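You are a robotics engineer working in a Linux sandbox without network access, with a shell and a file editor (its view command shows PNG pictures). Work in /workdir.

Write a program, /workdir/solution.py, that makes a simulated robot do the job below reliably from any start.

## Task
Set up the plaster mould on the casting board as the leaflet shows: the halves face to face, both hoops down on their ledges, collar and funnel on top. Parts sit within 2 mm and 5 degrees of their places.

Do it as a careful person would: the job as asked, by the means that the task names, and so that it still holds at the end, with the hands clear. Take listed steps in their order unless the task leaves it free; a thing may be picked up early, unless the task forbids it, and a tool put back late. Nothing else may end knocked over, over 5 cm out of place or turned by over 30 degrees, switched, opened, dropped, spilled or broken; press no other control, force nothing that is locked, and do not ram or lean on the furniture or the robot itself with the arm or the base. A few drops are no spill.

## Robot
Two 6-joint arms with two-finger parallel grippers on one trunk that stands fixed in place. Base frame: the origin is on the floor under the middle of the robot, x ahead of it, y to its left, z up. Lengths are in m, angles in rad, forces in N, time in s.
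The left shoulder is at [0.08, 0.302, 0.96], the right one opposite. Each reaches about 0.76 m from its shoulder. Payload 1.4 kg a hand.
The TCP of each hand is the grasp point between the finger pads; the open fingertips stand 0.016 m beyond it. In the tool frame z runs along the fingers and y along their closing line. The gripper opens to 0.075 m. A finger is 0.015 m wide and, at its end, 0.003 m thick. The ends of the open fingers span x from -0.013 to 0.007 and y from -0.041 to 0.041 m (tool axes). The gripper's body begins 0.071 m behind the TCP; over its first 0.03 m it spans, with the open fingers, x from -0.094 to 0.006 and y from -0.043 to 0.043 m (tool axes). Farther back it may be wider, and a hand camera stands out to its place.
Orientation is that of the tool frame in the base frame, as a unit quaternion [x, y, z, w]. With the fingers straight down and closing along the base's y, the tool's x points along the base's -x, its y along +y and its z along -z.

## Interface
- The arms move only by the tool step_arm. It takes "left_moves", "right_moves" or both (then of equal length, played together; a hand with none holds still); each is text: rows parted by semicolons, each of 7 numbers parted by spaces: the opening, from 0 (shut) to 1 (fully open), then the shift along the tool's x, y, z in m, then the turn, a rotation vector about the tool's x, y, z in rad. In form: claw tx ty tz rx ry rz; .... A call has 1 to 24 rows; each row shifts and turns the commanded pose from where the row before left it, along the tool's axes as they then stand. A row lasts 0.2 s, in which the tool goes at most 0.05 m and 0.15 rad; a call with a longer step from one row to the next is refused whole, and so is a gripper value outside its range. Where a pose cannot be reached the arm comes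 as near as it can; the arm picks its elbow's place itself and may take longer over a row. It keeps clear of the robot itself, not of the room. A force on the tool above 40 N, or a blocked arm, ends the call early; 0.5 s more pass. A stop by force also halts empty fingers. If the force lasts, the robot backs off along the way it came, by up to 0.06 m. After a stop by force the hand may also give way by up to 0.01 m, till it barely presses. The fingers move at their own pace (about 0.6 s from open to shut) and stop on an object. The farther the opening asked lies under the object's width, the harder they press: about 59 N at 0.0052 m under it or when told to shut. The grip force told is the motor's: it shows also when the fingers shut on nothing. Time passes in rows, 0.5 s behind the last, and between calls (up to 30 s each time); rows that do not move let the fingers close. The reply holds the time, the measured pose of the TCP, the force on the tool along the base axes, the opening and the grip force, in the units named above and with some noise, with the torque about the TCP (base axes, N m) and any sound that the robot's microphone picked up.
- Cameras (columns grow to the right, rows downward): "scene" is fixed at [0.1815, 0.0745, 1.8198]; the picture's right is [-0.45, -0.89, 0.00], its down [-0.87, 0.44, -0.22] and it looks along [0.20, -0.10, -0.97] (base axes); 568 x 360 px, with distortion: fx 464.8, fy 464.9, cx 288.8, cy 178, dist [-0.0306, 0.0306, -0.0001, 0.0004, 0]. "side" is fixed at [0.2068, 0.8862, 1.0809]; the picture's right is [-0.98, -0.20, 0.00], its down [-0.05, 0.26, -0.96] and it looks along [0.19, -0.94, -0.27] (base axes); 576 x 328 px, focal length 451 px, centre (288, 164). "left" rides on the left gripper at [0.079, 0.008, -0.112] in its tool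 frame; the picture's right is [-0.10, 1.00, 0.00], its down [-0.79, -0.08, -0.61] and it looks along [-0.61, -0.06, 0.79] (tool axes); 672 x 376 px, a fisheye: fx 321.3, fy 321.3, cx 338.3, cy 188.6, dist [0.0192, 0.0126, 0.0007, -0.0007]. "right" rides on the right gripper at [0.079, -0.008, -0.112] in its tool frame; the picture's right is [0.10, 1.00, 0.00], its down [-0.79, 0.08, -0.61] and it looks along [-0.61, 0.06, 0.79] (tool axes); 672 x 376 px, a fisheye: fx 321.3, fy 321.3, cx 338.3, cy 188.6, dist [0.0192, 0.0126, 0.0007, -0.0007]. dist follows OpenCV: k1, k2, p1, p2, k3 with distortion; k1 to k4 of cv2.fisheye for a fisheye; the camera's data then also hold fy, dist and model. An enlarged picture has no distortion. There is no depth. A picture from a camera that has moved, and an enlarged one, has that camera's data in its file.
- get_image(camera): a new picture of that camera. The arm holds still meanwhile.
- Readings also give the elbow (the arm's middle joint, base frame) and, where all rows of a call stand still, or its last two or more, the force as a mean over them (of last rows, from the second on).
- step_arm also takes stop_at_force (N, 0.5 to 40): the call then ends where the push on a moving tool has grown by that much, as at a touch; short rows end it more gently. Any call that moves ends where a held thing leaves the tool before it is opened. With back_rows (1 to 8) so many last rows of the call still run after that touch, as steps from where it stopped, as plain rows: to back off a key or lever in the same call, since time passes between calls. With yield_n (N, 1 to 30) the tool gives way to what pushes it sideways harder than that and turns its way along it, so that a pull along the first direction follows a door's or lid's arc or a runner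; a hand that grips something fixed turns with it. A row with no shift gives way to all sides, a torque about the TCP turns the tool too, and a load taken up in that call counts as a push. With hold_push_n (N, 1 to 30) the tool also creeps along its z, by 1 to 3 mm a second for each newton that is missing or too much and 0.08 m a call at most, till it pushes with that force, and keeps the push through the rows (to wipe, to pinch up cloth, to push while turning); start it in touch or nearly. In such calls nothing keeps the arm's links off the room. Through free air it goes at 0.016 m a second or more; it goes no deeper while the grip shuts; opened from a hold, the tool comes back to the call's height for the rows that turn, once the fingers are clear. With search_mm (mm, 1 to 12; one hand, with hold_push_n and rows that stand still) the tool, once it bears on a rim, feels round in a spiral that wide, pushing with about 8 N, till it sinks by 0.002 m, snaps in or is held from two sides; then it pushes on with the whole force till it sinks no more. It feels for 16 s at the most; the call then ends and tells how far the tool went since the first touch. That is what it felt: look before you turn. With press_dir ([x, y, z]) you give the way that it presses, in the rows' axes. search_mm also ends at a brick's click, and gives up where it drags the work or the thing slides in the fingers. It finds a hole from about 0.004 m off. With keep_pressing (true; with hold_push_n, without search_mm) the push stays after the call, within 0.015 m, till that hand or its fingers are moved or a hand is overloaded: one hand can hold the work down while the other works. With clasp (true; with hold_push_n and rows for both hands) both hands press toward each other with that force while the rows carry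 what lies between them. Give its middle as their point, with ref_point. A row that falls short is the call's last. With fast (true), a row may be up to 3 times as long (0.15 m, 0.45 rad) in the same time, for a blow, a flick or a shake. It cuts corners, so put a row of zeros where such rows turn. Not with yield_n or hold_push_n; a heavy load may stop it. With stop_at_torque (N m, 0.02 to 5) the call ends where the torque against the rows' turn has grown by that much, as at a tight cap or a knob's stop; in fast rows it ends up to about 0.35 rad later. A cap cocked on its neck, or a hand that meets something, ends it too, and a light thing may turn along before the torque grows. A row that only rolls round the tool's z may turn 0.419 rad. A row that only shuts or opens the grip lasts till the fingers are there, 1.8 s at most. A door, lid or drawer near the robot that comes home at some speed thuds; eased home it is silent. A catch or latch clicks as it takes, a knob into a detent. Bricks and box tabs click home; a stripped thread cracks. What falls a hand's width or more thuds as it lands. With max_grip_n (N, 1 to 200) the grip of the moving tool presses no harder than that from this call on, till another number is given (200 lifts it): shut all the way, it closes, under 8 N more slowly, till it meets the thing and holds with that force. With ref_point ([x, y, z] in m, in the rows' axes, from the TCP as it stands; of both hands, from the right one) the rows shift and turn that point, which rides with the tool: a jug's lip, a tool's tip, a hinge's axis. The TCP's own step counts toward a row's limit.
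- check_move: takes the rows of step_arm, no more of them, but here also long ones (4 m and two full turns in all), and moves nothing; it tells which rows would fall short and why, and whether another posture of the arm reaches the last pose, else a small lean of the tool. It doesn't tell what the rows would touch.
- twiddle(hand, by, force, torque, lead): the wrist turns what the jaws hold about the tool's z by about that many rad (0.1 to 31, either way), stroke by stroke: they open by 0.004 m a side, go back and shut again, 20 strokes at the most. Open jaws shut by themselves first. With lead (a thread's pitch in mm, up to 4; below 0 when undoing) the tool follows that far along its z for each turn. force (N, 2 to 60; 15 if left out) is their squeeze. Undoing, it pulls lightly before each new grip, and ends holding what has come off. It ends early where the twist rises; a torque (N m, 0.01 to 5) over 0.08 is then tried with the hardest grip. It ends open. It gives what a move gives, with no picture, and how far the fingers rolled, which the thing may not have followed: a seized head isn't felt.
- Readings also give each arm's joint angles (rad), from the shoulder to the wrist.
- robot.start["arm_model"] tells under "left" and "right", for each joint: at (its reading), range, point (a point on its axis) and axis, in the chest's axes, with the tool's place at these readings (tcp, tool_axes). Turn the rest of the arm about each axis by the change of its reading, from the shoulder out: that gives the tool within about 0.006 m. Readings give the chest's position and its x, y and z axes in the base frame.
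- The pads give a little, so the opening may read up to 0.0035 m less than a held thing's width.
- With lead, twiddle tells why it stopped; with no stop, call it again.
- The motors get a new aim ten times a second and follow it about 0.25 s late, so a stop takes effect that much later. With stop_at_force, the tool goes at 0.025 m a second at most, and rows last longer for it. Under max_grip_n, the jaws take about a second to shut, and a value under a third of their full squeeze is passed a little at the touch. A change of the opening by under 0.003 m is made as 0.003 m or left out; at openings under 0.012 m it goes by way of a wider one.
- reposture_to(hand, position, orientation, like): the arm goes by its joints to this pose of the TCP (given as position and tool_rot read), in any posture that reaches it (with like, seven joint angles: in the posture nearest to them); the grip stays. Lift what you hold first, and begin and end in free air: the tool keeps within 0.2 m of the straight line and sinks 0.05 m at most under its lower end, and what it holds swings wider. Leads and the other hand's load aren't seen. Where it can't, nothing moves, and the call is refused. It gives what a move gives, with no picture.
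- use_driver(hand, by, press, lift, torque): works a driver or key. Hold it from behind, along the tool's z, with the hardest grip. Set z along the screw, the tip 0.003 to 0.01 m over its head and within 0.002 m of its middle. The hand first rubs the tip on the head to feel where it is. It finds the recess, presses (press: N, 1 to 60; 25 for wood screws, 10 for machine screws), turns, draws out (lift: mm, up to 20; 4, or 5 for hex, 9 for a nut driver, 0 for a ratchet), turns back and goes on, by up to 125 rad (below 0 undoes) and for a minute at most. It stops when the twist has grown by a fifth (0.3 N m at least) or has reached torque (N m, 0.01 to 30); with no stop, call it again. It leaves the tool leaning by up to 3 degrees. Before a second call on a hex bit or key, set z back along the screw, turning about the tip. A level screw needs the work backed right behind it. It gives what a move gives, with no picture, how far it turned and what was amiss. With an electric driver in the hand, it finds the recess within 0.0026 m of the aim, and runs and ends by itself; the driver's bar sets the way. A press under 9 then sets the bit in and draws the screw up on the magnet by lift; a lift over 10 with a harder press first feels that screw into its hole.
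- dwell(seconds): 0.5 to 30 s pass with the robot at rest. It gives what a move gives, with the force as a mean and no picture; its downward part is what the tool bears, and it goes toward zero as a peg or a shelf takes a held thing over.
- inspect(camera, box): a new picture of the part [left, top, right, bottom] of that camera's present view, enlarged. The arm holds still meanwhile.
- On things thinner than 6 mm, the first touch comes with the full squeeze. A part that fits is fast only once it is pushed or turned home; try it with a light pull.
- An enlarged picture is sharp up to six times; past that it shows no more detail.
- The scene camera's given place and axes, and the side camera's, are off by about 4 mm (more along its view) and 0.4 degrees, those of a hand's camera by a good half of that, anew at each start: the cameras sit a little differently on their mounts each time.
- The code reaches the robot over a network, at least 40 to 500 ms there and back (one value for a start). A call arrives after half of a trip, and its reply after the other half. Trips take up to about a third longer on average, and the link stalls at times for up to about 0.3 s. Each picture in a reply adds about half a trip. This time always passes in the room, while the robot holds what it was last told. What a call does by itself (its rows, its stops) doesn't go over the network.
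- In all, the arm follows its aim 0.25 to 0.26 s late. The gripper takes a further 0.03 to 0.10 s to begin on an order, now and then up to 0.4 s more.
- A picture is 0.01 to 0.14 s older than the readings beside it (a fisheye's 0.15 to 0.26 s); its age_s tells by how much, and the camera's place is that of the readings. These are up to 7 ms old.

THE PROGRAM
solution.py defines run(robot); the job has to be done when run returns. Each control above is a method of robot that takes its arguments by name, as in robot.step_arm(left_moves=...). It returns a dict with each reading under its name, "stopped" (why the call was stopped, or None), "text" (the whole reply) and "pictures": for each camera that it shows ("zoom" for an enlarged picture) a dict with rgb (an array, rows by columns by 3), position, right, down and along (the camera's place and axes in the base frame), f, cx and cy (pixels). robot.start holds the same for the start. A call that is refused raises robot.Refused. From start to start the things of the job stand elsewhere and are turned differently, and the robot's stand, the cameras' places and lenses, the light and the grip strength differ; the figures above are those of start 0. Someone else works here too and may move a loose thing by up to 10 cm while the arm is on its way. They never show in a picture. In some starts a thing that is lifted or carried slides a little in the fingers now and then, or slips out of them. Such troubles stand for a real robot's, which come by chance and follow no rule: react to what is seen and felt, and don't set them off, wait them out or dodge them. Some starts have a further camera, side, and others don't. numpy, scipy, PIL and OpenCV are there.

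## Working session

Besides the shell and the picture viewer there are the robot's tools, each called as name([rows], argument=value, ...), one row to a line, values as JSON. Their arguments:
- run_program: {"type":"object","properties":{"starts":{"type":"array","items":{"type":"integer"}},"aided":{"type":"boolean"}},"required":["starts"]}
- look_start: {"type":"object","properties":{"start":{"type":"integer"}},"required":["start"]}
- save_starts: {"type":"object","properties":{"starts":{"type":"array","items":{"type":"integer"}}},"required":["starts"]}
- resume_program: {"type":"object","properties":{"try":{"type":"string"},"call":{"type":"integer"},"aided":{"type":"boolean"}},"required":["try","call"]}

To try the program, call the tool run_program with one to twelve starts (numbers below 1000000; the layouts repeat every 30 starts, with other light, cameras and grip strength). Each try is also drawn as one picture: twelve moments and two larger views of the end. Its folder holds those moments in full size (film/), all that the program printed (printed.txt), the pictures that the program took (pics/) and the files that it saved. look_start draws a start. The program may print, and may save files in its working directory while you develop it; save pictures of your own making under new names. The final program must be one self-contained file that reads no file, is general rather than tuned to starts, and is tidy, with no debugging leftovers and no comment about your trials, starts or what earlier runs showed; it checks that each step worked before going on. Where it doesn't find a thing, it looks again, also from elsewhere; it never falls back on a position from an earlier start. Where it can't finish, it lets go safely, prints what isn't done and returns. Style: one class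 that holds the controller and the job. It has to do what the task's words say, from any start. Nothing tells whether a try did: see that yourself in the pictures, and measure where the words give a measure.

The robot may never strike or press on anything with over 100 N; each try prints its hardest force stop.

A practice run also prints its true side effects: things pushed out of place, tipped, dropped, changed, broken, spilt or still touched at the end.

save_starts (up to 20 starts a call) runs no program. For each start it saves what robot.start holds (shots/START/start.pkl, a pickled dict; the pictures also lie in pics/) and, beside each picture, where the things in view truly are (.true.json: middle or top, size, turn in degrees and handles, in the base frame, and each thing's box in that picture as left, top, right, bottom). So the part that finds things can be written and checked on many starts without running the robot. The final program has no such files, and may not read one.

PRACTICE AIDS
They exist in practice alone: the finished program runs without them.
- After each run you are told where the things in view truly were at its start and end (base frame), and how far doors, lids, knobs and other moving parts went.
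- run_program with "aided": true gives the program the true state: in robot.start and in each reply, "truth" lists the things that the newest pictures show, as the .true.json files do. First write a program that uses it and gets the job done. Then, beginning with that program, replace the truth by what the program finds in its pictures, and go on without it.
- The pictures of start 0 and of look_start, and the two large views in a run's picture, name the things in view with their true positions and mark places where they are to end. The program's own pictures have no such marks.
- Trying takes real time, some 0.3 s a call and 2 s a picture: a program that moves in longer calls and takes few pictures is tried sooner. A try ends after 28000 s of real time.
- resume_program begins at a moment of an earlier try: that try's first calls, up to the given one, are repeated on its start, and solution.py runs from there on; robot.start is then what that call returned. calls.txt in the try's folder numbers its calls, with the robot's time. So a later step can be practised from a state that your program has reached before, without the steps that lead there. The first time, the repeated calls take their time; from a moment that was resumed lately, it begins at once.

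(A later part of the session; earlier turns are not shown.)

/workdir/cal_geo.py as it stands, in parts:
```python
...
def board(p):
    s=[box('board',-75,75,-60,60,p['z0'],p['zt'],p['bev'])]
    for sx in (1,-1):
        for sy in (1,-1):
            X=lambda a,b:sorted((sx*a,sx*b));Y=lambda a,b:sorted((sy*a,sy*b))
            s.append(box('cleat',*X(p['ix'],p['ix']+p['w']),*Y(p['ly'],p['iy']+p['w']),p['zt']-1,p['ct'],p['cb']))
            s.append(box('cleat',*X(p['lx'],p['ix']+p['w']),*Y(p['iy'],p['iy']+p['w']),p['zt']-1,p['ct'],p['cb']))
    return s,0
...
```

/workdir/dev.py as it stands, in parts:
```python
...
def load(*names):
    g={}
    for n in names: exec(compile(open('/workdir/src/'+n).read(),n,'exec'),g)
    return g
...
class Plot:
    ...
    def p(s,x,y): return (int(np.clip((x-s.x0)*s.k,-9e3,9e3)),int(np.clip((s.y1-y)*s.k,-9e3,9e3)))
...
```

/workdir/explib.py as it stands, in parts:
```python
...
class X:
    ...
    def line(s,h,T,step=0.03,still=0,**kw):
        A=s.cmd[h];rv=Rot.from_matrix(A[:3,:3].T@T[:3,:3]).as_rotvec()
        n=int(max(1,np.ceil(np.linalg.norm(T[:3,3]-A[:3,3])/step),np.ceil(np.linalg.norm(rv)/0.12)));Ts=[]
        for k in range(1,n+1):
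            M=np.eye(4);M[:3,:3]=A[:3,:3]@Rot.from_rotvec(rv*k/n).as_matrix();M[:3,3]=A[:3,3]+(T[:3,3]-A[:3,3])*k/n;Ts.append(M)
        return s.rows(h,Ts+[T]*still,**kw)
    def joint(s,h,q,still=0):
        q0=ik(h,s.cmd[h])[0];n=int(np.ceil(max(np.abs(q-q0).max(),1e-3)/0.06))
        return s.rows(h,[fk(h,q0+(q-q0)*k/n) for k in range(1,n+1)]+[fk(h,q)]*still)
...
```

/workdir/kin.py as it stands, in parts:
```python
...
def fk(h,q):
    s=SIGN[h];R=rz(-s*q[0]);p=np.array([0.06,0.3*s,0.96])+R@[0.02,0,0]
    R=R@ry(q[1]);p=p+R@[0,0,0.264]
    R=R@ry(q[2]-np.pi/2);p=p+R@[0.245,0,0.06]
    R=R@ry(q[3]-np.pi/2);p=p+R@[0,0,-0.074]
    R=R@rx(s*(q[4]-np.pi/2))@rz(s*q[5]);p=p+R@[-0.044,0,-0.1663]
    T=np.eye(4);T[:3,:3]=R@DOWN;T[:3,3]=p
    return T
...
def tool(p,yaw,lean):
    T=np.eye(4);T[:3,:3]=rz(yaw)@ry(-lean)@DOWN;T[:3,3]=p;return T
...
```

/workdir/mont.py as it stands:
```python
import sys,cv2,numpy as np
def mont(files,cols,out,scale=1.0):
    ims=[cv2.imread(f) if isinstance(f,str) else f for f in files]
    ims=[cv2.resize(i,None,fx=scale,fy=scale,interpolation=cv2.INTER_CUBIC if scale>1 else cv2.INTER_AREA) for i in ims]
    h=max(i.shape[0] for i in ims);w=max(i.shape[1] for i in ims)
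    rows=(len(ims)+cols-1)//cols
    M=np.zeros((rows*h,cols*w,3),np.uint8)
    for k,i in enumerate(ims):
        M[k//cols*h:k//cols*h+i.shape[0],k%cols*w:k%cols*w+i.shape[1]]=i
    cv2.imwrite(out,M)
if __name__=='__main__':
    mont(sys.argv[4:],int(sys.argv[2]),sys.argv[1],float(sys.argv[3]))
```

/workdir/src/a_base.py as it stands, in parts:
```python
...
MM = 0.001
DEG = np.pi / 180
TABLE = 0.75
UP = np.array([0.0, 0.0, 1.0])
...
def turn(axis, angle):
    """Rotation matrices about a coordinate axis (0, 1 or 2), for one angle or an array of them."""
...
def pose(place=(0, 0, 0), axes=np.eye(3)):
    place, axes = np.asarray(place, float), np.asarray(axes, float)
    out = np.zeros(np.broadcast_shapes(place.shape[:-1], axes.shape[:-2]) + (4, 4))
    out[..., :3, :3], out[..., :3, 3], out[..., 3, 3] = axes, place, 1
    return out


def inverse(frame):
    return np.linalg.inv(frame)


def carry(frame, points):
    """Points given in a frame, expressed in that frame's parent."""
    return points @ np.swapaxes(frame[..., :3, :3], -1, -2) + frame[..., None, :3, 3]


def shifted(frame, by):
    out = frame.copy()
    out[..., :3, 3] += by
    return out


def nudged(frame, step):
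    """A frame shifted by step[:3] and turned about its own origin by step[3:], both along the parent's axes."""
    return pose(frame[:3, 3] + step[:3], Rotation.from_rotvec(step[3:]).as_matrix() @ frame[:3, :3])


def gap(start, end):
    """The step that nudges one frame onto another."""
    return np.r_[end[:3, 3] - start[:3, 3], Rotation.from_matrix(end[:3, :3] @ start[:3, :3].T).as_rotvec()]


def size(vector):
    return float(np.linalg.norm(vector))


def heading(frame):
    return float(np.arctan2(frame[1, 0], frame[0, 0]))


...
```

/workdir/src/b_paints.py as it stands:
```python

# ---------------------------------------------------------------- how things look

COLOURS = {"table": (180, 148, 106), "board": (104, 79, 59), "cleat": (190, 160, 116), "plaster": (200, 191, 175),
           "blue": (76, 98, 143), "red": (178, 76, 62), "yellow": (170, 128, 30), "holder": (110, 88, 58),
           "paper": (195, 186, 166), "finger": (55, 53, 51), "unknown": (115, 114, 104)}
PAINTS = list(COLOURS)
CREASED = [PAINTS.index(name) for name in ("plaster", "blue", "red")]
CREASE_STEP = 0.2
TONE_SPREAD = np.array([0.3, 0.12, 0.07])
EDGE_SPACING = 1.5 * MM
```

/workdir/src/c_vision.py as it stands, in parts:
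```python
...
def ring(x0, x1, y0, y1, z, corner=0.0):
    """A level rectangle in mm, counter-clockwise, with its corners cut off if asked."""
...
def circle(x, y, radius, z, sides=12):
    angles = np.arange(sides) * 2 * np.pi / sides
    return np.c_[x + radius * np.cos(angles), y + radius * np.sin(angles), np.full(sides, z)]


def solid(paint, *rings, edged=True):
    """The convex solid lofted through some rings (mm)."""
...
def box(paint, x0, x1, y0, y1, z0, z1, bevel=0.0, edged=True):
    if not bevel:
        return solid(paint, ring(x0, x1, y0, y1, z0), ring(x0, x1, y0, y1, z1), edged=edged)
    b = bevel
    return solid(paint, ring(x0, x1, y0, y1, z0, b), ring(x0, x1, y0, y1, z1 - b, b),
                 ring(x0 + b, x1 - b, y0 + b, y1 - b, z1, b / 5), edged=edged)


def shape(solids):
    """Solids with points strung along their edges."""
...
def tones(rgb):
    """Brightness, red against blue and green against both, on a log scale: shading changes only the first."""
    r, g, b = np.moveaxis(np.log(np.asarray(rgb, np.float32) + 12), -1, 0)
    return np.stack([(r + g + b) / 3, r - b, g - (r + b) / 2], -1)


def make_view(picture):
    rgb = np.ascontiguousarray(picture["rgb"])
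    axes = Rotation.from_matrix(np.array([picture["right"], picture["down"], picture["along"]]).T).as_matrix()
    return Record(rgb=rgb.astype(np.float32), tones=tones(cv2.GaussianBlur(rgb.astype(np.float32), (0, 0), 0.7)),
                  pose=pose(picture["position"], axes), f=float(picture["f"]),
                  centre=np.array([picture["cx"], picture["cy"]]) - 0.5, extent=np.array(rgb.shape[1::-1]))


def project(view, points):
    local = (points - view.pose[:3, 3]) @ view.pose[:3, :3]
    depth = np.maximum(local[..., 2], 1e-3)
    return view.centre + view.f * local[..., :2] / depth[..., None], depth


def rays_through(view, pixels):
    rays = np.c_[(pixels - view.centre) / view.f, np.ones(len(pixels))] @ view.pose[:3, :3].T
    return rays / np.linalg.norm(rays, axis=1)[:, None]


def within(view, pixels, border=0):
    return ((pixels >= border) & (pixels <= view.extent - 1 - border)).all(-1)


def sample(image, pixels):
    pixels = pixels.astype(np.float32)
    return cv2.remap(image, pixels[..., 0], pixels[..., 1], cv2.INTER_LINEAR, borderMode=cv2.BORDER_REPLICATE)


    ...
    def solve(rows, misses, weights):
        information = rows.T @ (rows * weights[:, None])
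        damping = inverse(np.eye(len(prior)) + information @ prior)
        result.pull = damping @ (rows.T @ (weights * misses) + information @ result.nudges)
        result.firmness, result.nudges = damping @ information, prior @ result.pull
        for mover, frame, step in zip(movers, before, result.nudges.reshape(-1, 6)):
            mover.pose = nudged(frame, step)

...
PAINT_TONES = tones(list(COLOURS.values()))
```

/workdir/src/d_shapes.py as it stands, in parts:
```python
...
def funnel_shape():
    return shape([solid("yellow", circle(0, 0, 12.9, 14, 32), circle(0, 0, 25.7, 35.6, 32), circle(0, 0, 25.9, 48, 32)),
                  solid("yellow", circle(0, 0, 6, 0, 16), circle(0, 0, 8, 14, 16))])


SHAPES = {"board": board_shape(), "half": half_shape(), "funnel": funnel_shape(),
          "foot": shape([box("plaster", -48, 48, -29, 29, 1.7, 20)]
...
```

```bash
cd /workdir && cat > src/e_arm.py <<'E'


# ---------------------------------------------------------------- the arms

SIDES = {"left": 1.0, "right": -1.0}
UPPER_ARM, FOREARM, WRIST, TCP = 0.264, (0.245, 0.0, 0.06), 0.074, (-0.044, 0.0, -0.1663)
JOINT_AXES = (2, 1, 1, 1, 0, 2)
LOWEST = np.array([-2.583, -1.536, 0.48, -1.536, 0.035, -2.059])
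HIGHEST = np.array([3.019, 2.059, 3.054, 1.536, 3.107, 2.059])
PARKED = np.array([-0.9, 0.0, 1.45, 1.45, 1.57, 0.0])
LINK_WEIGHTS = ((1, 14.4, (0, 0, 0.132)), (2, 9.6, (0.12, 0, 0.05)), (3, 4.6, (0.01, 0, -0.055)), (5, 9.8, (-0.01, 0, -0.05)))
FRICTION = np.array([4.0, 13.0, 10.0, 8.0, 7.0, 8.0]) * 1e-3
PLAY = np.array([3.0, 0.7, 0.5, 0.5, 0.6, 0.6]) * 1e-3
FULL_OPENING = 75 * MM

# What the pictures teach about an arm, six numbers each: joint offsets, sag per torque, play, a passing joint error,
# a nudge of the arm's base and one of the camera on its mount.
OFFSETS, SAG, BACKLASH, PASSING, BASE, MOUNT = (slice(6 * i, 6 * i + 6) for i in range(6))
ARM_MEAN = np.r_[np.zeros(6), np.array([0, 1, 2, 6, 3, 0]) * 1e-3, PLAY, np.zeros(18)]
ARM_SPREAD = np.r_[np.array([1, 1.3, 1.3, 2.5, 2.5, 2.5]) * DEG, np.array([0, 1.5, 3, 5, 4, 0]) * 1e-3, 0.4 * PLAY,
                   np.array([1.5, 1.5, 1.5, 2, 2, 2]) * 1e-3, [2 * MM] * 3, [0.2 * DEG] * 3, [2.5 * MM] * 3, [0.25 * DEG] * 3]


def joint_signs(hand):
    return np.array([-SIDES[hand], 1, 1, 1, SIDES[hand], SIDES[hand]])


def links(hand, joints):
    """The frames of an arm's six links and of its tool, for one set of joint angles or an array of them."""
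    angles = (np.asarray(joints) - np.array([0, 0, 1, 1, 1, 0]) * np.pi / 2) * joint_signs(hand)
    places = ((0.06, 0.3 * SIDES[hand], 0.96), (0.02, 0, 0), (0, 0, UPPER_ARM), FOREARM, (0, 0, -WRIST), (0, 0, 0))
    frames = [np.eye(4)]
    for i, (place, axis) in enumerate(zip(places, JOINT_AXES)):
        frames.append(frames[-1] @ pose(place, turn(axis, angles[..., i])))
    return frames[1:] + [frames[-1] @ pose(TCP, np.diag([-1.0, 1, -1]))]


def forward(hand, joints):
    return links(hand, joints)[-1]


def backward(hand, tool):
    """The joint angles for tool poses; where one is out of reach the elbow comes out straight."""
    x, z = -tool[..., :3, 0], tool[..., :3, 2]
    wrist = tool[..., :3, 3] - TCP[0] * x + TCP[2] * z - [0.06, 0.3 * SIDES[hand], 0.96]
    swing = np.arctan2(wrist[..., 1], wrist[..., 0])
    x, z, wrist = (np.einsum("...ji,...j->i...", turn(2, swing), v) for v in (x, z, wrist))
    aside, pitch = np.arcsin(np.clip(z[1], -1, 1)), np.arctan2(-z[0], -z[2])
    out, up = wrist[0] - 0.02 + WRIST * np.sin(pitch), wrist[2] + WRIST * np.cos(pitch)
    forearm = size(FOREARM)
    bend = np.arccos(np.clip((out ** 2 + up ** 2 - UPPER_ARM ** 2 - forearm ** 2) / (2 * UPPER_ARM * forearm), -1, 1))
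    shoulder = np.arctan2(out, up) - np.arctan2(forearm * np.sin(bend), UPPER_ARM + forearm * np.cos(bend))
    elbow = bend + np.arctan2(FOREARM[2], FOREARM[0])
    ahead, above = np.cos(pitch) * x[0] - np.sin(pitch) * x[2], np.sin(pitch) * x[0] + np.cos(pitch) * x[2]
    roll = np.arctan2(np.cos(aside) * x[1] + np.sin(aside) * above, ahead)
    angles = np.stack([swing, shoulder, elbow, pitch + np.pi - shoulder - elbow, aside, roll], -1)
    return angles * joint_signs(hand) + np.array([0, 0, 0, 0, np.pi / 2, 0])


def jacobian(hand, joints):
    """The nudge of the tool for each joint's turn, and the torque of gravity on each joint."""
    frames = links(hand, joints)
    axes = np.array([f[:3, axis] for f, axis in zip(frames, JOINT_AXES)]) * joint_signs(hand)[:, None]
    origins = np.array([f[:3, 3] for f in frames[:6]])
    torques = sum(-weight * np.cross(axes, carry(frames[link], np.array([centre])) - origins)[:, 2] * (np.arange(6) <= link)
                  for link, weight, centre in LINK_WEIGHTS)
    return np.r_[np.cross(axes, frames[6][:3, 3] - origins).T, axes.T], torques


def displaced(hand, joints, by):
    """Joint angles that shift the tool by about that much, giving up its orientation first where the reach ends."""
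    goal, weights = shifted(forward(hand, joints), by), np.array([1, 1, 1, 0.08, 0.08, 0.08])
    for _ in range(8):
        rates, miss = jacobian(hand, joints)[0] * weights[:, None], gap(forward(hand, joints), goal) * weights
        stiffness = np.where(np.minimum(joints - LOWEST, HIGHEST - joints) < 0.061, 0.1, 3e-4)
        step = np.linalg.solve(rates.T @ rates + np.diag(stiffness), rates.T @ miss)
        joints = np.clip(joints + np.clip(step, -0.3, 0.3), LOWEST + 0.06, HIGHEST - 0.06)
    return joints


def lever(offset):
    """How a nudge of a body shows at a point that lies this far from its origin."""
    out = np.eye(6)
    out[:3, 3:] = np.cross(offset, np.eye(3))
    return out


def in_parent(frame):
    """Turns nudges along a frame's axes into nudges along its parent's."""
    return np.kron(np.eye(2), frame[:3, :3])


# ---------------------------------------------------------------- the hand (mm, tool frame)

# Sections of a finger from its tip back: z, the span along x, thickness.
FINGER = ((15.3, -6.3, 5.2, 3), (5, -12.8, 6.2, 4.8), (-10, -23.3, 6.2, 7.3), (-42, -46.8, 6.2, 19.5), (-62, -94, 6.2, 25))


def hand_shape(width, traced):
    """The hand as its camera sees it: either with edges to be traced, or a little larger, as a mask."""
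    paint, grow = ("finger", 0) if traced else ("unknown", 1)
    solids = [box("unknown", -96, 10, -70, 70, -105, -61, edged=False)]
    for side in (1, -1):
        rings = [ring(x0 - grow, x1 + grow, *sorted(side * (width / MM / 2 + y) for y in (-grow / 2, thick + grow)), z + grow)
                 for z, x0, x1, thick in FINGER]
        solids += [solid(paint, *rings[i:i + 2], edged=traced and i < 3) for i in range(4)]
    form = shape(solids)
    front = form.points[:, 2] > -38 * MM
    form.points, form.tangents = form.points[front], form.tangents[front]
    return form


def hand_spheres():
    """Spheres that cover the shut hand, and the side to which each moves as it opens."""
    depths, *profile = np.array(((16, -7.5, 7.5, 3),) + FINGER[1:])[::-1].T
    spheres = []
    for z in (16, 11, 6, 1, -5, -12, -20, -30, -42, -52, -62):
        x0, x1, thick = (np.interp(z, depths, values) for values in profile)
        for x in np.linspace(x0, max(x1, 7.5), int((x1 - x0) / (5 if z > -10 else 11)) + 2):
            spheres += [(x, side * y, z, 0, side) for side in (1, -1) for y in (0, thick)]
    spheres += [(x, y, -80, 11, 0) for x in np.linspace(-86, -2, 7) for y in np.linspace(-42, 42, 7)]
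    spheres += [(-44, 0, -120, 32, 0), (-85, 0, -110, 20, 0), (-44, 0, -240, 50, 0), (88, 0, -124, 23, 0)]
    spheres += [(x, 0, -124, 9, 0) for x in (0, 18, 36, 54)]
    spheres += [(*point, 35, 0) for point in circle(-44, 0, 55, -170, 8)]
    spheres = np.array(spheres, float)
    return Record(centres=spheres[:, :3] * MM, radii=spheres[:, 3] * MM, sides=spheres[:, 4])


HAND = hand_spheres()


def hand_points(width):
    return HAND.centres + np.outer(HAND.sides, [0, width / 2, 0])


def clearance(points, radii, bodies, enough=40 * MM):
    """For each set of spheres, the least gap to any of the bodies, up to a gap that is enough."""
    flat = points.reshape(-1, 3)
    radii = np.broadcast_to(radii, points.shape[:-1]).ravel()
    gaps = np.full(len(flat), enough)
    for body in bodies:
        local = (flat - body.pose[:3, 3]) @ body.pose[:3, :3]
        outside = np.maximum(np.abs(local - body.shape.middle) - (body.shape.high - body.shape.low) / 2, 0)
        bound = np.sqrt(np.einsum("ij,ij->i", outside, outside))
        near = np.flatnonzero(bound - radii < enough)
        if len(near):
            faces = np.min([(local[near] @ part.normals.T - part.offsets).max(1) for part in body.shape.solids], axis=0)
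            gaps[near] = np.minimum(gaps[near], np.where(bound[near] > 0, np.maximum(faces, bound[near]), faces) - radii[near])
    return gaps.reshape(points.shape[:-1]).min(-1)
E
python3 - <<'E'
from dev import *
import kin
globals().update(load('a_base.py','b_paints.py','c_vision.py','d_shapes.py','e_arm.py'))
rng=np.random.default_rng(0)
for h in SIDES:
    q=PARKED+rng.normal(0,.3,(5,6));T=forward(h,q)
    print(np.abs(T[0]-kin.fk(h,q[0])).max(),np.abs(backward(h,T)-q).max())
    J,tau=jacobian(h,q[0]);print(np.abs(J-np.array([gap(T[0],forward(h,q[0]+1e-6*e))/1e-6 for e in np.eye(6)]).T).max(),tau)
    print(forward(h,PARKED)[:3,3],gap(T[0],forward(h,displaced(h,q[0],[0,0,.05]))))
print(len(HAND.centres));d=np.array([.1,.2,.3]);print(lever(d)@[0,0,0,0,0,1],np.cross([0,0,1],d))
E
```

```text
0.0 1.3322676295501878e-15
1.1960227068105733e-07 [ 0.    4.43  4.75  0.03  0.09 -0.02]
[0.23 0.51 1.07] [ 0.    0.    0.04  0.15 -0.14  0.03]
0.0 6.661338147750939e-16
1.2193236999203869e-07 [ 0.    3.96  4.47  0.23 -0.02  0.  ]
[ 0.23 -0.51  1.07] [ 0.   -0.01  0.04 -0.29 -0.11  0.02]
337
[-0.2  0.1  0.   0.   0.   1. ] [-0.2  0.1  0. ]
```

```bash
cd /workdir && cat > src/c2_search.py <<'E'


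# ---------------------------------------------------------------- searching a picture

def on_level(view, pixels, height=TABLE):
    rays, eye = rays_through(view, np.asarray(pixels, float)), view.pose[:3, 3]
    return eye + rays * ((height - eye[2]) / np.minimum(rays[:, 2], -1e-3))[:, None]


def paint_labels(view):
    """The paint of each pixel, judged against the tone of the wood within the arms' reach."""
    pixels = np.mgrid[:view.extent[0]:4, :view.extent[1]:4].reshape(2, -1).T
    near = (np.abs(on_level(view, pixels)[:, :2] - [0.45, 0.1]) < [0.25, 0.45]).all(1)
    seen, wood = view.tones[pixels[near, 1], pixels[near, 0]], PAINT_TONES[0]
    for spread in ((0.7, 0.22, 0.08), (0.4, 0.12, 0.05)):
        alike = (np.abs(seen - wood) < spread).all(1)
        wood = np.median(seen[alike], axis=0) if alike.any() else wood
    names = ("table", "board", "plaster", "unknown", "blue", "red", "yellow")
    paints = np.array([PAINTS.index(name) for name in names])
    steps = (view.tones - wood + PAINT_TONES[0])[..., None, :] - PAINT_TONES[paints]
    labels = paints[((steps / LABEL_SPREAD) ** 2).sum(-1).argmin(-1)]
    return np.where(labels == PAINTS.index("unknown"), PAINTS.index("plaster"), labels)


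def paint_over(canvas, view, bodies, paint=None, corner=(0, 0)):
    """Draws the bodies' silhouettes: 1 where the paint shows (or anything, if none is named), 2 for other paints."""
    hulls = [(carry(body.pose, part.corners), part.paint) for body in bodies for part in body.shape.solids]
    for corners, own in sorted(hulls, key=lambda hull: hull[0][:, 2].max()):
        pixels = np.clip(project(view, corners)[0] - corner, -2e4, 2e4)
        cv2.fillConvexPoly(canvas, cv2.convexHull(np.round(pixels * 8).astype(np.int32)), 1 if paint in (None, own) else 2, shift=3)
    return canvas


def silhouette(view, bodies, margin=0):
    mask = paint_over(np.zeros(view.extent[::-1], np.uint8), view, bodies)
    return cv2.dilate(mask, np.ones((2 * margin + 1,) * 2)) > 0


def blobs(mask, least):
    """The pixels (column, row) of each patch of a mask that has at least so many, largest first."""
    count, labels, stats, _ = cv2.connectedComponentsWithStats(mask.astype(np.uint8))
    order = sorted(range(1, count), key=lambda i: -stats[i, cv2.CC_STAT_AREA])
    return [np.argwhere(labels == i)[:, ::-1] for i in order if stats[i, cv2.CC_STAT_AREA] >= least]


def slab(paint, points, bottom, top):
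    """A body over the convex hull of points on the table; heights in mm above the table."""
    outline = cv2.approxPolyDP(cv2.convexHull((points[:, :2] / MM).astype(np.float32)), 1.5, True)[:, 0]
    outline = cv2.convexHull(outline)[:, 0].astype(float)
    rings = [np.c_[outline, np.full(len(outline), z)] for z in (bottom, top)]
    return Record(shape=shape([solid(paint, *rings, edged=False)]), pose=pose(TABLE * UP))


def find_table(view, labels):
    wood = cv2.morphologyEx((labels == PAINTS.index("table")).astype(np.uint8), cv2.MORPH_OPEN, np.ones((7, 7)))
    patches = blobs(wood, 200)
    if not patches:
        return None
    return slab("table", on_level(view, np.concatenate([p for p in patches if len(p) > len(patches[0]) / 6])), -20, 0)


def find_easel(view, labels):
    """The leaflet's easel: a white face with wood along its lower edge and beside it."""
    def face(across, up):
        return np.array([(x, v * EASEL_DEPTH, max(v, 0) * EASEL_HEIGHT) for x in across for v in up]) * MM
    width = EASEL_WIDTH / 2
    inside = np.r_[face(np.linspace(6 - width, width - 6, 9), (0.02, 0.45, 0.97)), face((6 - width, width - 6), (0.15, 0.3, 0.7))]
    outside = np.r_[face(np.linspace(-width, width, 9), (-0.06,)), face((-8 - width, width + 8), (0.02, 0.15, 0.3, 0.5))]
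    best, score = np.array([0.65, 0.05, -np.pi / 2]), 0
    for steps, counts, blur in (((0.02, 0.03, 0.08), (14, 16, 13), 4), ((0.003, 0.004, 0.012), (9, 9, 8), 1)):
        grid = best + np.mgrid[tuple(slice(-n, n + 1) for n in counts)].reshape(3, -1).T * steps
        frames = pose(np.c_[grid[:, :2], np.full(len(grid), TABLE)], turn(2, grid[:, 2]))
        scores = 0
        for points, paint in ((inside, "plaster"), (outside, "table")):
            share = cv2.GaussianBlur((labels == PAINTS.index(paint)).astype(np.float32), (0, 0), blur)
            pixels = project(view, carry(frames, points))[0]
            scores = scores + np.where(within(view, pixels), sample(share, pixels), 0.6).mean(1) / 2
        best, score = grid[scores.argmax()], scores.max()
    return Record(shape=SHAPES["easel"], pose=pose([*best[:2], TABLE], turn(2, best[2]))) if score > 0.62 else None


def find_clutter(view, labels, table, known):
    """Whatever else stands on the table, as blocks to keep away from."""
    strange = (labels != PAINTS.index("table")) & ~silhouette(view, known, 10)
    strange &= cv2.erode(silhouette(view, [table]).astype(np.uint8), np.ones((21, 21))) > 0
    strange = cv2.morphologyEx(strange.astype(np.uint8), cv2.MORPH_OPEN, np.ones((5, 5)))
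    return [slab("unknown", on_level(view, patch), 0, CLUTTER_HEIGHT) for patch in blobs(strange, 30)]


def likely_poses(view, evidence, patch, group, paint, yaws):
    """Slides the silhouette of a group of bodies over a patch of the evidence; gives a score and a pose for each yaw."""
    height = TABLE + group[0].shape.middle[2]
    centre = patch.mean(0)
    spot = on_level(view, [centre], height)[0]
    frames = pose([*spot[:2], TABLE], turn(2, yaws))
    pixels = project(view, carry(frames, np.concatenate([carry(b.pose, b.shape.corners) for b in group])))[0]
    low, high = np.floor(pixels.min((0, 1))).astype(int) - 5, np.ceil(pixels.max((0, 1))).astype(int) + 5
    if (high - low).max() > 1.2 * view.extent.max():
        return []
    slide = np.ceil(np.ptp(patch, axis=0) / 2).astype(int) + 6
    window = cv2.warpAffine(evidence, np.c_[np.eye(2), slide - low], tuple(int(n) for n in high - low + 2 * slide), borderValue=0.5)
    found = []
    for frame in frames:
        bodies = [Record(shape=b.shape, pose=frame @ b.pose) for b in group]
        stamp = paint_over(np.zeros((high - low)[::-1], np.uint8), view, bodies, paint, low)
        rim = (cv2.dilate(stamp, np.ones((7, 7))) > 0) & (stamp == 0)
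        weights = (stamp == 1) / max((stamp == 1).sum(), 1) - 0.8 * rim / max(rim.sum(), 1)
        _, score, _, at = cv2.minMaxLoc(cv2.matchTemplate(window, weights.astype(np.float32), cv2.TM_CCORR))
        found.append((score, shifted(frame, on_level(view, [centre + at - slide], height)[0] - spot)))
    return found
E
python3 - <<'E'
s=open('/workdir/src/b_paints.py').read()
s=s.replace('EDGE_SPACING =','LABEL_SPREAD = np.array([0.25, 0.09, 0.06])\nEDGE_SPACING =')
s+='''EASEL_WIDTH, EASEL_DEPTH, EASEL_HEIGHT, CLUTTER_HEIGHT = 422, 145, 265, 100
'''
open('/workdir/src/b_paints.py','w').write(s)
s=open('/workdir/src/d_shapes.py').read()
s=s.replace('''SHAPES = {''','''def easel_shape():
    x, y = EASEL_WIDTH / 2, EASEL_DEPTH
    return shape([solid("paper", ring(-x, x, 0, y + 5, 0), ring(-x, x, y, y + 5, EASEL_HEIGHT), edged=False)])


def trunk_shape():
    shoulders = [solid("unknown", circle(60, y, 55, 860), circle(60, y, 55, 1020), edged=False) for y in (-300, 300)]
    return shape([box("unknown", -80, 166, -438, 438, 800, 866, edged=False)] + shoulders)


SHAPES = {''').replace('''"funnel": funnel_shape(),''','''"funnel": funnel_shape(), "easel": easel_shape(), "trunk": trunk_shape(),''')
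open('/workdir/src/d_shapes.py','w').write(s)
E
cat > t_fix.py <<'E'
from dev import *
from mont import mont
globals().update(load('a_base.py','b_paints.py','c_vision.py','c2_search.py','d_shapes.py'))
def undist(p):
    K=np.array([[p['f'],0,p['cx']-.5],[0,p['fy'],p['cy']-.5],[0,0,1]])
    q=dict(p);q.update(rgb=cv2.undistort(p['rgb'],K,np.array(p['dist'])));return q
L=pickle.load(open('layouts.pkl','rb'))
ims=[]
for s in range(30):
    v=make_view(undist(pickle.load(open(f'shots/{s}/start.pkl','rb'))['pictures']['scene']))
    t=time.time();lab=paint_labels(v);tab=find_table(v,lab);e=find_easel(v,lab)
    tr=[(x['centre'][:2],x['yaw']) for x in L[s] if 'leaflet' in x['name']]
    if tr or e is None: print(s,round(time.time()-t,2),e and (carry(e.pose,np.array([[0,.0965,0]]))[0,:2].round(3),round(heading(e.pose)/DEG)),tr)
    im=np.array(list(COLOURS.values()),np.uint8)[lab][:,:,::-1].copy()
    for b,c in ((tab,(0,255,0)),(e,(255,0,255))):
        if b: cv2.drawContours(im,cv2.findContours(silhouette(v,[b]).astype(np.uint8),0,1)[0],-1,c,2)
    ims.append(cv2.resize(im,None,fx=.5,fy=.5,interpolation=cv2.INTER_AREA))
cv2.imwrite('/tmp/a.png',np.vstack([np.hstack(ims[i:i+5]) for i in range(0,30,5)]))
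E
python3 t_fix.py
```

```text
1 0.26 (array([0.66, 0.29]), -42) [([0.668, 0.285], -42.0)]
11 0.24 (array([ 0.68, -0.09]), -94) [([0.693, -0.096], -89.0)]
15 0.25 (array([0.7 , 0.04]), -90) [([0.702, 0.039], -89.0)]
17 0.27 (array([0.7 , 0.06]), -75) [([0.704, 0.061], -75.0)]
20 0.26 (array([0.73, 0.09]), -87) [([0.74, 0.09], -87.0)]
23 0.25 (array([ 0.71, -0.06]), -92) [([0.701, -0.056], -92.0)]
27 0.26 (array([ 0.44, -0.42]), -151) [([0.694, 0.027], -83.0)]
```

View /tmp/a.png

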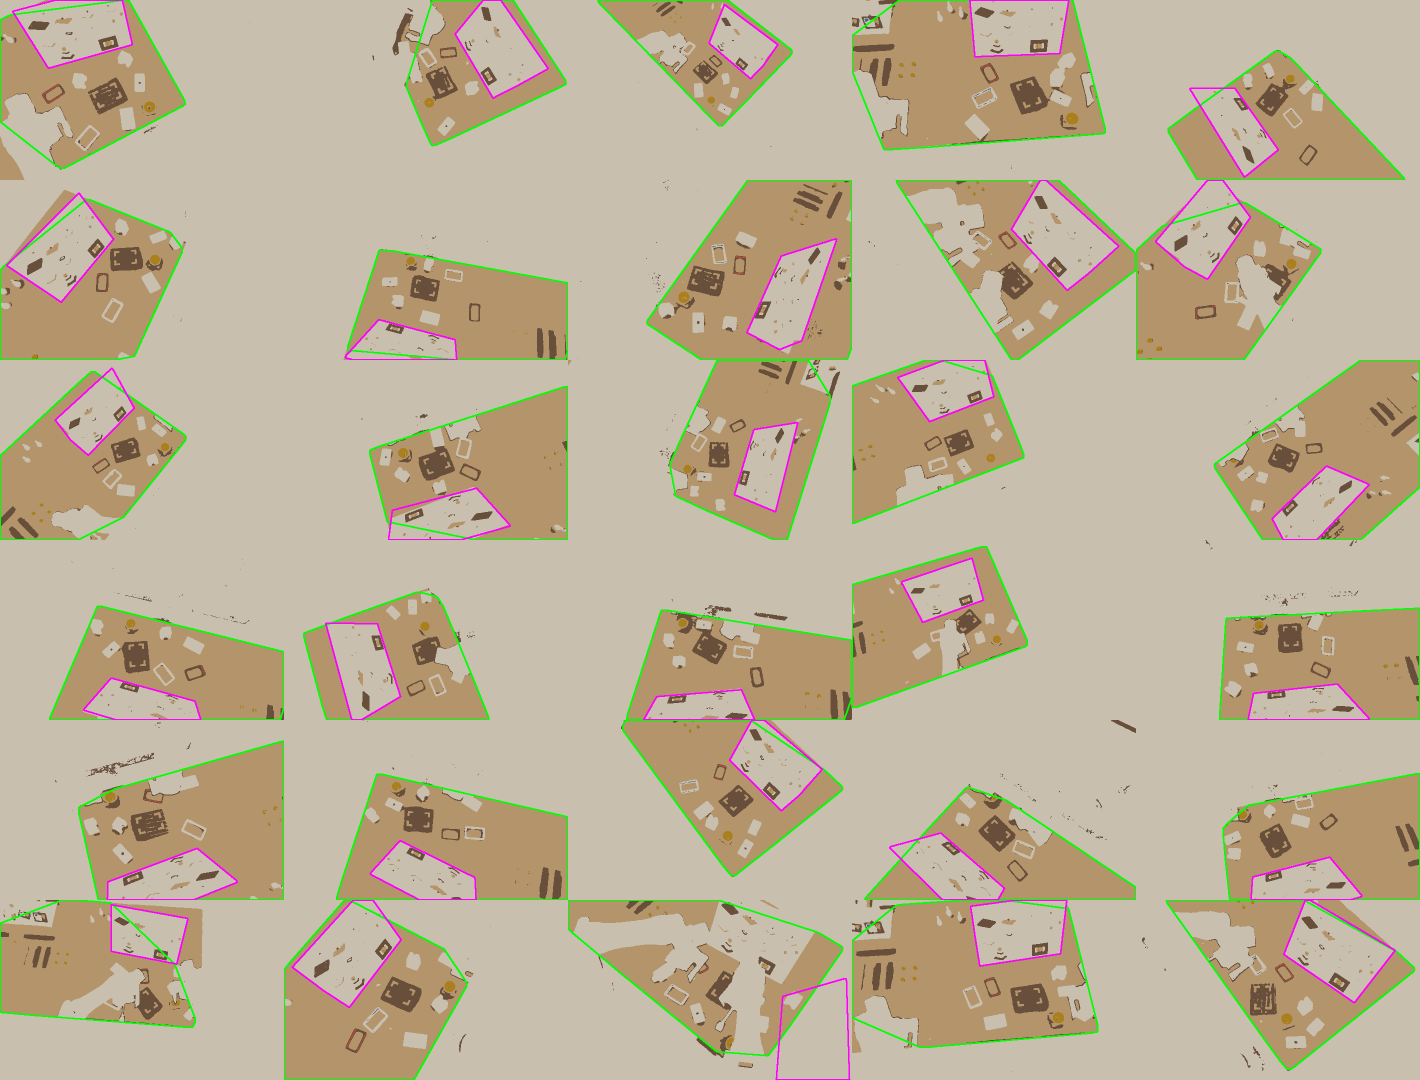

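```bash
cd /workdir && python3 - <<'E'
s=open('src/c2_search.py').read()
s=s.replace('''    labels = paints[((steps / LABEL_SPREAD) ** 2).sum(-1).argmin(-1)]
    return np.where(labels == PAINTS.index("unknown"), PAINTS.index("plaster"), labels)
''','''    return paints[((steps / LABEL_SPREAD) ** 2).sum(-1).argmin(-1)]
''')
a=s.index('def find_easel');b=s.index('def find_clutter');c=s.index('def likely_poses')
s=s[:a]+'''def find_easel(view, labels):
    """The leaflet's easel: a white face with wood along its lower edge and no white beside it."""
    def face(across, up):
        return np.array([(x, v * EASEL_DEPTH, max(v, 0) * EASEL_HEIGHT) for x in across for v in up]) * MM
    edge, white = EASEL_WIDTH / 2, labels == PAINTS.index("plaster")
    along, inner, outer = np.linspace(6 - edge, edge - 6, 11), (6 - edge, edge - 6), (-8 - edge, edge + 8)
    tests = ((face(along, (0.02,)), white), (face(along, (-0.05,)), labels == PAINTS.index("table")),
             (np.r_[face(inner, (0.1, 0.3, 0.5, 0.7)), face(along[::2], (0.45, 0.97))], white),
             (face(outer, (0.02, 0.15, 0.3, 0.5)), ~white))
    best, score = np.array([0.65, 0.05, -np.pi / 2]), 0
    for steps, counts, blur in (((0.012, 0.03, 0.06), (22, 15, 17), 3), ((0.003, 0.004, 0.012), (8, 9, 8), 1)):
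        grid = best + np.mgrid[tuple(slice(-n, n + 1) for n in counts)].reshape(3, -1).T * steps
        frames = pose(np.c_[grid[:, :2], np.full(len(grid), TABLE)], turn(2, grid[:, 2]))
        scores = 0
        for points, mask in tests:
            share, pixels = cv2.GaussianBlur(mask.astype(np.float32), (0, 0), blur), project(view, carry(frames, points))[0]
            columns, rows = np.moveaxis(np.clip(np.round(pixels).astype(int), 0, view.extent - 1), -1, 0)
            scores = scores + np.where(within(view, pixels), share[rows, columns], 0.55).mean(1) / len(tests)
        best, score = grid[scores.argmax()], scores.max()
    return Record(shape=SHAPES["easel"], pose=pose([*best[:2], TABLE], turn(2, best[2]))) if score > 0.65 else None


def strange_patches(view, labels, table, known, margin):
    """The patches on the table that are neither wood nor within a margin of a known body."""
    strange = (labels != PAINTS.index("table")) & ~silhouette(view, known, margin)
    strange &= cv2.erode(silhouette(view, [table]).astype(np.uint8), np.ones((9, 9))) > 0
    return blobs(strange, 45)


'''+s[c:]
open('src/c2_search.py','w').write(s)
E
python3 t_fix.py
cat > src/f_kit.py <<'E'


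# ---------------------------------------------------------------- how the parts are held and where they go

def grips(width, offsets, heights, yaws=(0, np.pi)):
    """Tool poses in a part's frame that pinch it across its y, at all leans about the closing line."""
    offset, height, lean, yaw = (a.ravel() for a in np.meshgrid(offsets, heights, np.arange(-30, 61, 6) * DEG, yaws))
    axes = turn(2, yaw) @ turn(1, -lean) @ np.diag([-1.0, 1, -1])
    pads = np.c_[offset, np.zeros(len(offset)), height] * MM
    return Record(frames=pose(pads - PAD_DEPTH * axes[:, :, 2], axes), width=width * MM,
                  costs=((offset - np.median(offsets)) / 25) ** 2 + (height - min(heights)) / 12)


PAD_DEPTH = 8 * MM
ALONG = (-37, -29, -20, -10, 0, 10, 20, 29, 37)

# paint: its colour; period: the turn after which it looks the same; rest: height of its origin over the table;
# entry: height over its seat at which it starts to engage; rise: height from which it is lowered.
KIT = {"board": Record(paint="board", period=np.pi, rest=0.0),
       "foot": Record(paint="plaster", period=np.pi, rest=0.0, entry=6 * MM, rise=32 * MM, grips=grips(58, ALONG, (11, 14, 17))),
       "half": Record(paint="plaster", period=2 * np.pi, rest=0.0, entry=6 * MM, rise=40 * MM,
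                      grips=grips(45.8, (-13, -8, -3, 2, 7), (63, 66, 69))),
       "blue": Record(paint="blue", period=np.pi, rest=0.0, entry=34 * MM, rise=78 * MM, grips=grips(59, ALONG, (11, 13))),
       "red": Record(paint="red", period=np.pi, rest=0.0, entry=28 * MM, rise=44 * MM, grips=grips(53, ALONG, (11, 13))),
       "collar": Record(paint="plaster", period=np.pi, rest=0.0, entry=6 * MM, rise=30 * MM, grips=grips(46, ALONG[1:-1], (11, 13))),
       "funnel": Record(paint="yellow", period=15 * DEG, rest=7 * MM, entry=14 * MM, rise=30 * MM,
                        grips=grips(51.8, (0,), (42,), np.arange(24) * 15 * DEG)),
       "holder": Record(paint="holder", period=np.pi / 2, rest=0.0)}
STEPS = ("foot", "half", "half", "blue", "red", "collar", "funnel")
SEATS = {"foot": (0, 0, 20 * MM), "half": (24 * MM, 0, 20 * MM), "blue": (0, 0, 17.8 * MM), "red": (0, 0, 52 * MM),
         "collar": (0, 0, 80 * MM), "funnel": (0, 0, 6 * MM)}
SQUEEZE = 35.0
HOVER = 55 * MM
PICTURE_NOISE = np.array([0.15 * MM] * 3 + [0.12 * DEG] * 3)


def on_table(across, angle):
    return np.array([across, across, 0, 0, 0, angle])


def opening_for(kind):
    return min(FULL_OPENING, KIT[kind].grips.width + 22 * MM)
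E
cat > src/g_motion.py <<'E'


class MouldJob:
    """Controller and job. One Kalman filter holds both arms' errors and every part's pose, in the scene camera's
    idea of the base frame. A step that fails raises RuntimeError; the job then looks again and plans anew."""

    def __init__(self, robot):
        self.robot = robot
        self.reply = robot.start
        self.things = [Record(kind=kind, shape=SHAPES[kind], pose=None, arm=None, placed=False, slot=slice(6 * i, 6 * i + 6))
                       for i, kind in enumerate(("board", "holder") + STEPS)]
        self.board, self.holder = self.things[:2]
        self.table, self.easel, self.clutter = None, None, []
        self.arms = []
        for i, hand in enumerate(SIDES):
            first = 6 * len(self.things) + len(ARM_MEAN) * i
            arm = Record(hand=hand, slot=slice(first, first + len(ARM_MEAN)), model=ARM_MEAN.copy(), mount=None, thing=None,
                         slack=np.zeros(6), bias=np.zeros(6), friction=FRICTION.copy(), opening=FULL_OPENING, parked=False)
            arm.read, arm.width = self.reading(hand), self.reply[hand + "_grip_width"]
            arm.aim = arm.read
            self.arms.append(arm)
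        self.covariance = np.diag(np.r_[np.zeros(6 * len(self.things)), ARM_SPREAD, ARM_SPREAD] ** 2)
        shared = np.zeros((len(self.covariance), 6))
        for arm in self.arms:
            shared[arm.slot][BASE] = np.diag([8 * MM, 8 * MM, 3 * MM, 0, 0, 0.5 * DEG])
        self.covariance += shared @ shared.T

    # ------------------------------------------------------------ where the arms are

    def reading(self, hand):
        """The joint angles as read, sharpened by the finer reading of the tool's position."""
        tool = forward(hand, np.delete(self.reply[hand + "_joint angles"], 2))
        return backward(hand, pose(self.reply[hand + "_position"], tool[:3, :3]))

    def error_terms(self, arm, read, slack):
        """The matrix that turns an arm's first 24 model numbers into true minus read joint angles."""
        return np.hstack([np.eye(6), np.diag(jacobian(arm.hand, read)[1]), -np.diag(slack), np.eye(6)])

    def error(self, arm, read, slack):
        return self.error_terms(arm, read, slack) @ arm.model[:BASE.start]

    def joints(self, arm):
        return arm.read + self.error(arm, arm.read, arm.slack)

    def base(self, arm):
        return nudged(np.eye(4), arm.model[BASE])

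    def tool(self, arm, joints=None):
        return self.base(arm) @ forward(arm.hand, self.joints(arm) if joints is None else joints)

    def joints_for(self, arm, tool):
        return backward(arm.hand, inverse(self.base(arm)) @ tool)

    def margin(self, arm, joints):
        """How far true joint angles keep the motors from the ends of their range."""
        read = joints - self.error(arm, arm.read, np.zeros(6))
        return np.minimum(np.minimum(read, joints) - LOWEST, HIGHEST - read).min(-1)

    def tool_rates(self, arm):
        """The tool's nudge for a change of the filter's state."""
        rates = np.zeros((6, len(self.covariance)))
        own = rates[:, arm.slot]
        own[:, :BASE.start] = jacobian(arm.hand, self.joints(arm))[0] @ self.error_terms(arm, arm.read, arm.slack)
        own[:, BASE] = lever(self.tool(arm)[:3, 3])
        return rates

    def doubt(self, arm):
        """The standard deviation of the tool's place relative to the board."""
        rates = self.tool_rates(arm)[:3]
        rates[:, self.board.slot] = -np.eye(6)[:3]
        return float(np.sqrt(np.trace(rates @ self.covariance @ rates.T)))

    # ------------------------------------------------------------ moving

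    def take_readings(self, reply):
        self.reply = reply
        for arm in self.arms:
            if arm.hand + "_position" not in reply:
                continue
            read = self.reading(arm.hand)
            moved, arm.read, arm.width = read - arm.read, read, reply[arm.hand + "_grip_width"]
            arm.slack = np.clip(arm.slack + moved / np.maximum(PLAY, 1.5e-3), -1, 1)
            kept, passing = np.exp(-size(moved) / 0.8), np.arange(arm.slot.start, arm.slot.stop)[PASSING]
            arm.model[PASSING] *= kept
            self.covariance[passing] *= kept
            self.covariance[:, passing] *= kept
            self.covariance[passing, passing] += (1 - kept ** 2) * ARM_SPREAD[PASSING] ** 2
            if arm.thing:
                arm.thing.pose = self.tool(arm) @ arm.thing.in_hand

    def play(self, arm, aims):
        """Sends commanded joint angles as rows, in as many calls as it takes."""
        rows, last = [], arm.aim
        for aim in aims:
            step = gap(forward(arm.hand, last), forward(arm.hand, aim))
            count = int(max(size(step[:3]) / 0.045, size(step[3:]) / 0.135)) + 1
            rows += list(np.linspace(last, aim, count + 1)[1:])
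            last = aim
        for batch in np.array_split(rows, (len(rows) + 23) // 24):
            frames = forward(arm.hand, np.r_[[arm.aim], batch])
            steps = [gap(np.eye(4), step) for step in inverse(frames[:-1]) @ frames[1:]]
            text = "; ".join(" ".join(f"{value:.7f}" for value in (arm.opening / FULL_OPENING, *step)) for step in steps)
            try:
                self.take_readings(self.robot.step_arm(**{arm.hand + "_moves": text}, max_grip_n=SQUEEZE))
            except self.robot.Refused as refusal:
                raise RuntimeError(f"a move was refused: {refusal}") from refusal
            arm.aim, arm.parked = batch[-1], False
            if self.reply["stopped"] or np.abs(arm.aim - arm.read - arm.bias).max() > 0.12:
                arm.aim = arm.read + arm.bias
                raise RuntimeError(f"the {arm.hand} arm stopped short: {self.reply['stopped']}")

    def drive(self, arm, path, free=True):
        """Follows true joint angles, one set a row, leading each joint by its friction and play in the way it turns.

        After a move through free air, what is left between command and reading corrects the friction model.
        """
        goal, way, slack, aims = self.joints(arm), np.zeros(6), arm.slack, []
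        start = goal
        for joints in path:
            moving = np.abs(joints - goal) > 0.7e-3
            way, goal = np.where(moving, np.sign(joints - goal), way), np.where(moving, joints, goal)
            slack = np.where(way != 0, way, slack)
            aims.append(goal - self.error(arm, goal - arm.model[OFFSETS], slack) + arm.bias + arm.friction * way)
        self.play(arm, aims + aims[-1:])
        turned_back = (way * (goal - start) < 0) | (np.ptp(np.r_[[start], path], axis=0) > 0.03)
        arm.slack = np.where(turned_back, slack, arm.slack)
        if free:
            surprise = (arm.aim - arm.read - arm.bias - arm.friction * way) * np.abs(way)
            arm.bias += 0.5 * surprise
            arm.friction = np.clip(arm.friction + 0.2 * surprise * way, 0.4 * FRICTION, 2 * FRICTION)

    def glide(self, arm, goal, pace=8 * MM, free=True):
        """Takes the tool along a straight line, at so much a row."""
        start = self.tool(arm)
        step = gap(start, goal)
        count = int(max(size(step[:3]), 0.15 * size(step[3:])) / pace) + 1
        path = self.joints_for(arm, np.array([nudged(start, step * share) for share in np.arange(1, count + 1) / count]))
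        if self.margin(arm, path[-1]) < min(0.0, self.margin(arm, self.joints(arm))):
            raise RuntimeError(f"the {arm.hand} arm can't reach that far")
        self.drive(arm, np.clip(path, LOWEST - 0.1, HIGHEST + 0.1), free)

    def miss(self, arm, goal):
        """How far the tool is from a pose, as the largest shift within a part's length of it."""
        step = gap(self.tool(arm), goal)
        return size(step[:3] * [1, 1, 0.5]) + 0.04 * size(step[3:])

    def settle(self, arm, goal, within=0.6 * MM, tries=4):
        """Corrects the joints until the tool rests at a pose."""
        for _ in range(tries):
            if self.miss(arm, goal) < within:
                break
            self.glide(arm, goal)

    def work_jaws(self, arm, opening):
        arm.opening = opening
        self.play(arm, [arm.aim] * (6 if opening == 0 else 3))

    def spheres(self, arm):
        """Centres (tool frame) and radii that cover the hand and what it holds."""
        if not arm.thing:
            return hand_points(max(arm.opening, arm.width)), HAND.radii
        load = carry(arm.thing.in_hand, np.r_[arm.thing.shape.points[::5], arm.thing.shape.corners[::3]])
        return np.r_[hand_points(arm.width), load], np.r_[HAND.radii, np.zeros(len(load))]

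    def obstacles(self, arm, besides=()):
        """All that this arm's hand must keep off, the table apart."""
        other = self.arms[arm is self.arms[0]]
        reach = np.abs(HAND.centres) + HAND.radii[:, None]
        block = Record(shape=shape([box("unknown", -140, 115, -85, 85, -reach[:, 2].max() / MM, 20)]), pose=self.tool(other))
        fixed = [Record(shape=SHAPES["trunk"], pose=np.eye(4)), block] + self.clutter + [self.easel] * bool(self.easel)
        return fixed + [t for t in self.standing() if not any(t is skipped for skipped in besides)]

    def standing(self):
        return [thing for thing in self.things if thing.pose is not None and not thing.arm]

    def route(self, arm, goal):
        """The lowest way through the air to some joint angles that keeps clear of everything."""
        start, (centres, radii) = self.joints(arm), self.spheres(arm)
        bodies, wanted = self.obstacles(arm) + [TABLE_LEVEL], min(14 * MM + 1.5 * self.doubt(arm), 35 * MM)
        best, best_lack = None, np.inf
        for level, back in ROUTE_CHOICES:
            def raised(joints, inward=0.0):
                place = forward(arm.hand, joints)[:3, 3]
                toward = np.r_[[0.06, 0.3 * SIDES[arm.hand]] - place[:2], 0]
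                by = max(TABLE + level - place[2], 0) * UP + toward * min(inward / size(toward), 1 - 0.22 / size(toward))
                return displaced(arm.hand, joints, by) if by[2] or inward else joints
            ends = raised(start), raised(goal)
            corners = [start, ends[0], raised((ends[0] + ends[1]) / 2, back), ends[1], goal]
            path = [start]
            for a, b in zip(corners, corners[1:]):
                step = gap(forward(arm.hand, a), forward(arm.hand, b))
                count = np.ceil(max(size(step[:3]) / 0.012, np.abs(b - a).max() / 0.04, size(step[3:]) / 0.055))
                path += list(np.linspace(a, b, int(count) + 1)[1:])
            tools = self.tool(arm, np.array(path))
            gaps = clearance(carry(tools, centres), radii, bodies)
            away = [np.linalg.norm(tools[:, :3, 3] - tools[end, :3, 3], axis=1) for end in (0, -1)]
            allowed = np.minimum(wanted, np.minimum(gaps[0] + 0.15 * away[0], gaps[-1] + 0.15 * away[1]) - 2 * MM)
            lack = (allowed - gaps).max()
            if lack < best_lack and gaps.min() > min(gaps[0], gaps[-1], 5 * MM) - 2 * MM:
                best, best_lack = np.array(path), lack
            if best_lack <= 0:
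                break
        if best is None:
            raise RuntimeError(f"no free way for the {arm.hand} arm")
        return best

    def travel(self, arm, goal):
        self.drive(arm, self.route(arm, goal)[::-2][::-1])

    def park(self, arm):
        if not arm.parked:
            self.travel(arm, PARKED)
            arm.parked = True
E
cat >> src/f_kit.py <<'E'


TABLE_LEVEL = Record(shape=shape([box("table", 100, 1500, -1500, 1500, -100, 0, edged=False)]), pose=pose(TABLE * UP))
ROUTE_CHOICES = sorted(((level, back) for level in (0, 0.07, 0.1, 0.13, 0.16, 0.2, 0.24, 0.3) for back in (0, 0.1, 0.22)),
                       key=lambda choice: choice[0] + choice[1])
E
```

```text
1 0.43 (array([0.67, 0.29]), -41) [([0.668, 0.285], -42.0)]
11 0.5 (array([ 0.69, -0.09]), -89) [([0.693, -0.096], -89.0)]
15 0.51 (array([0.7 , 0.04]), -89) [([0.702, 0.039], -89.0)]
17 0.5 (array([0.7 , 0.06]), -75) [([0.704, 0.061], -75.0)]
20 0.51 (array([0.73, 0.09]), -87) [([0.74, 0.09], -87.0)]
23 0.47 (array([ 0.71, -0.06]), -92) [([0.701, -0.056], -92.0)]
27 0.46 (array([0.82, 0.51]), -48) [([0.694, 0.027], -83.0)]
```

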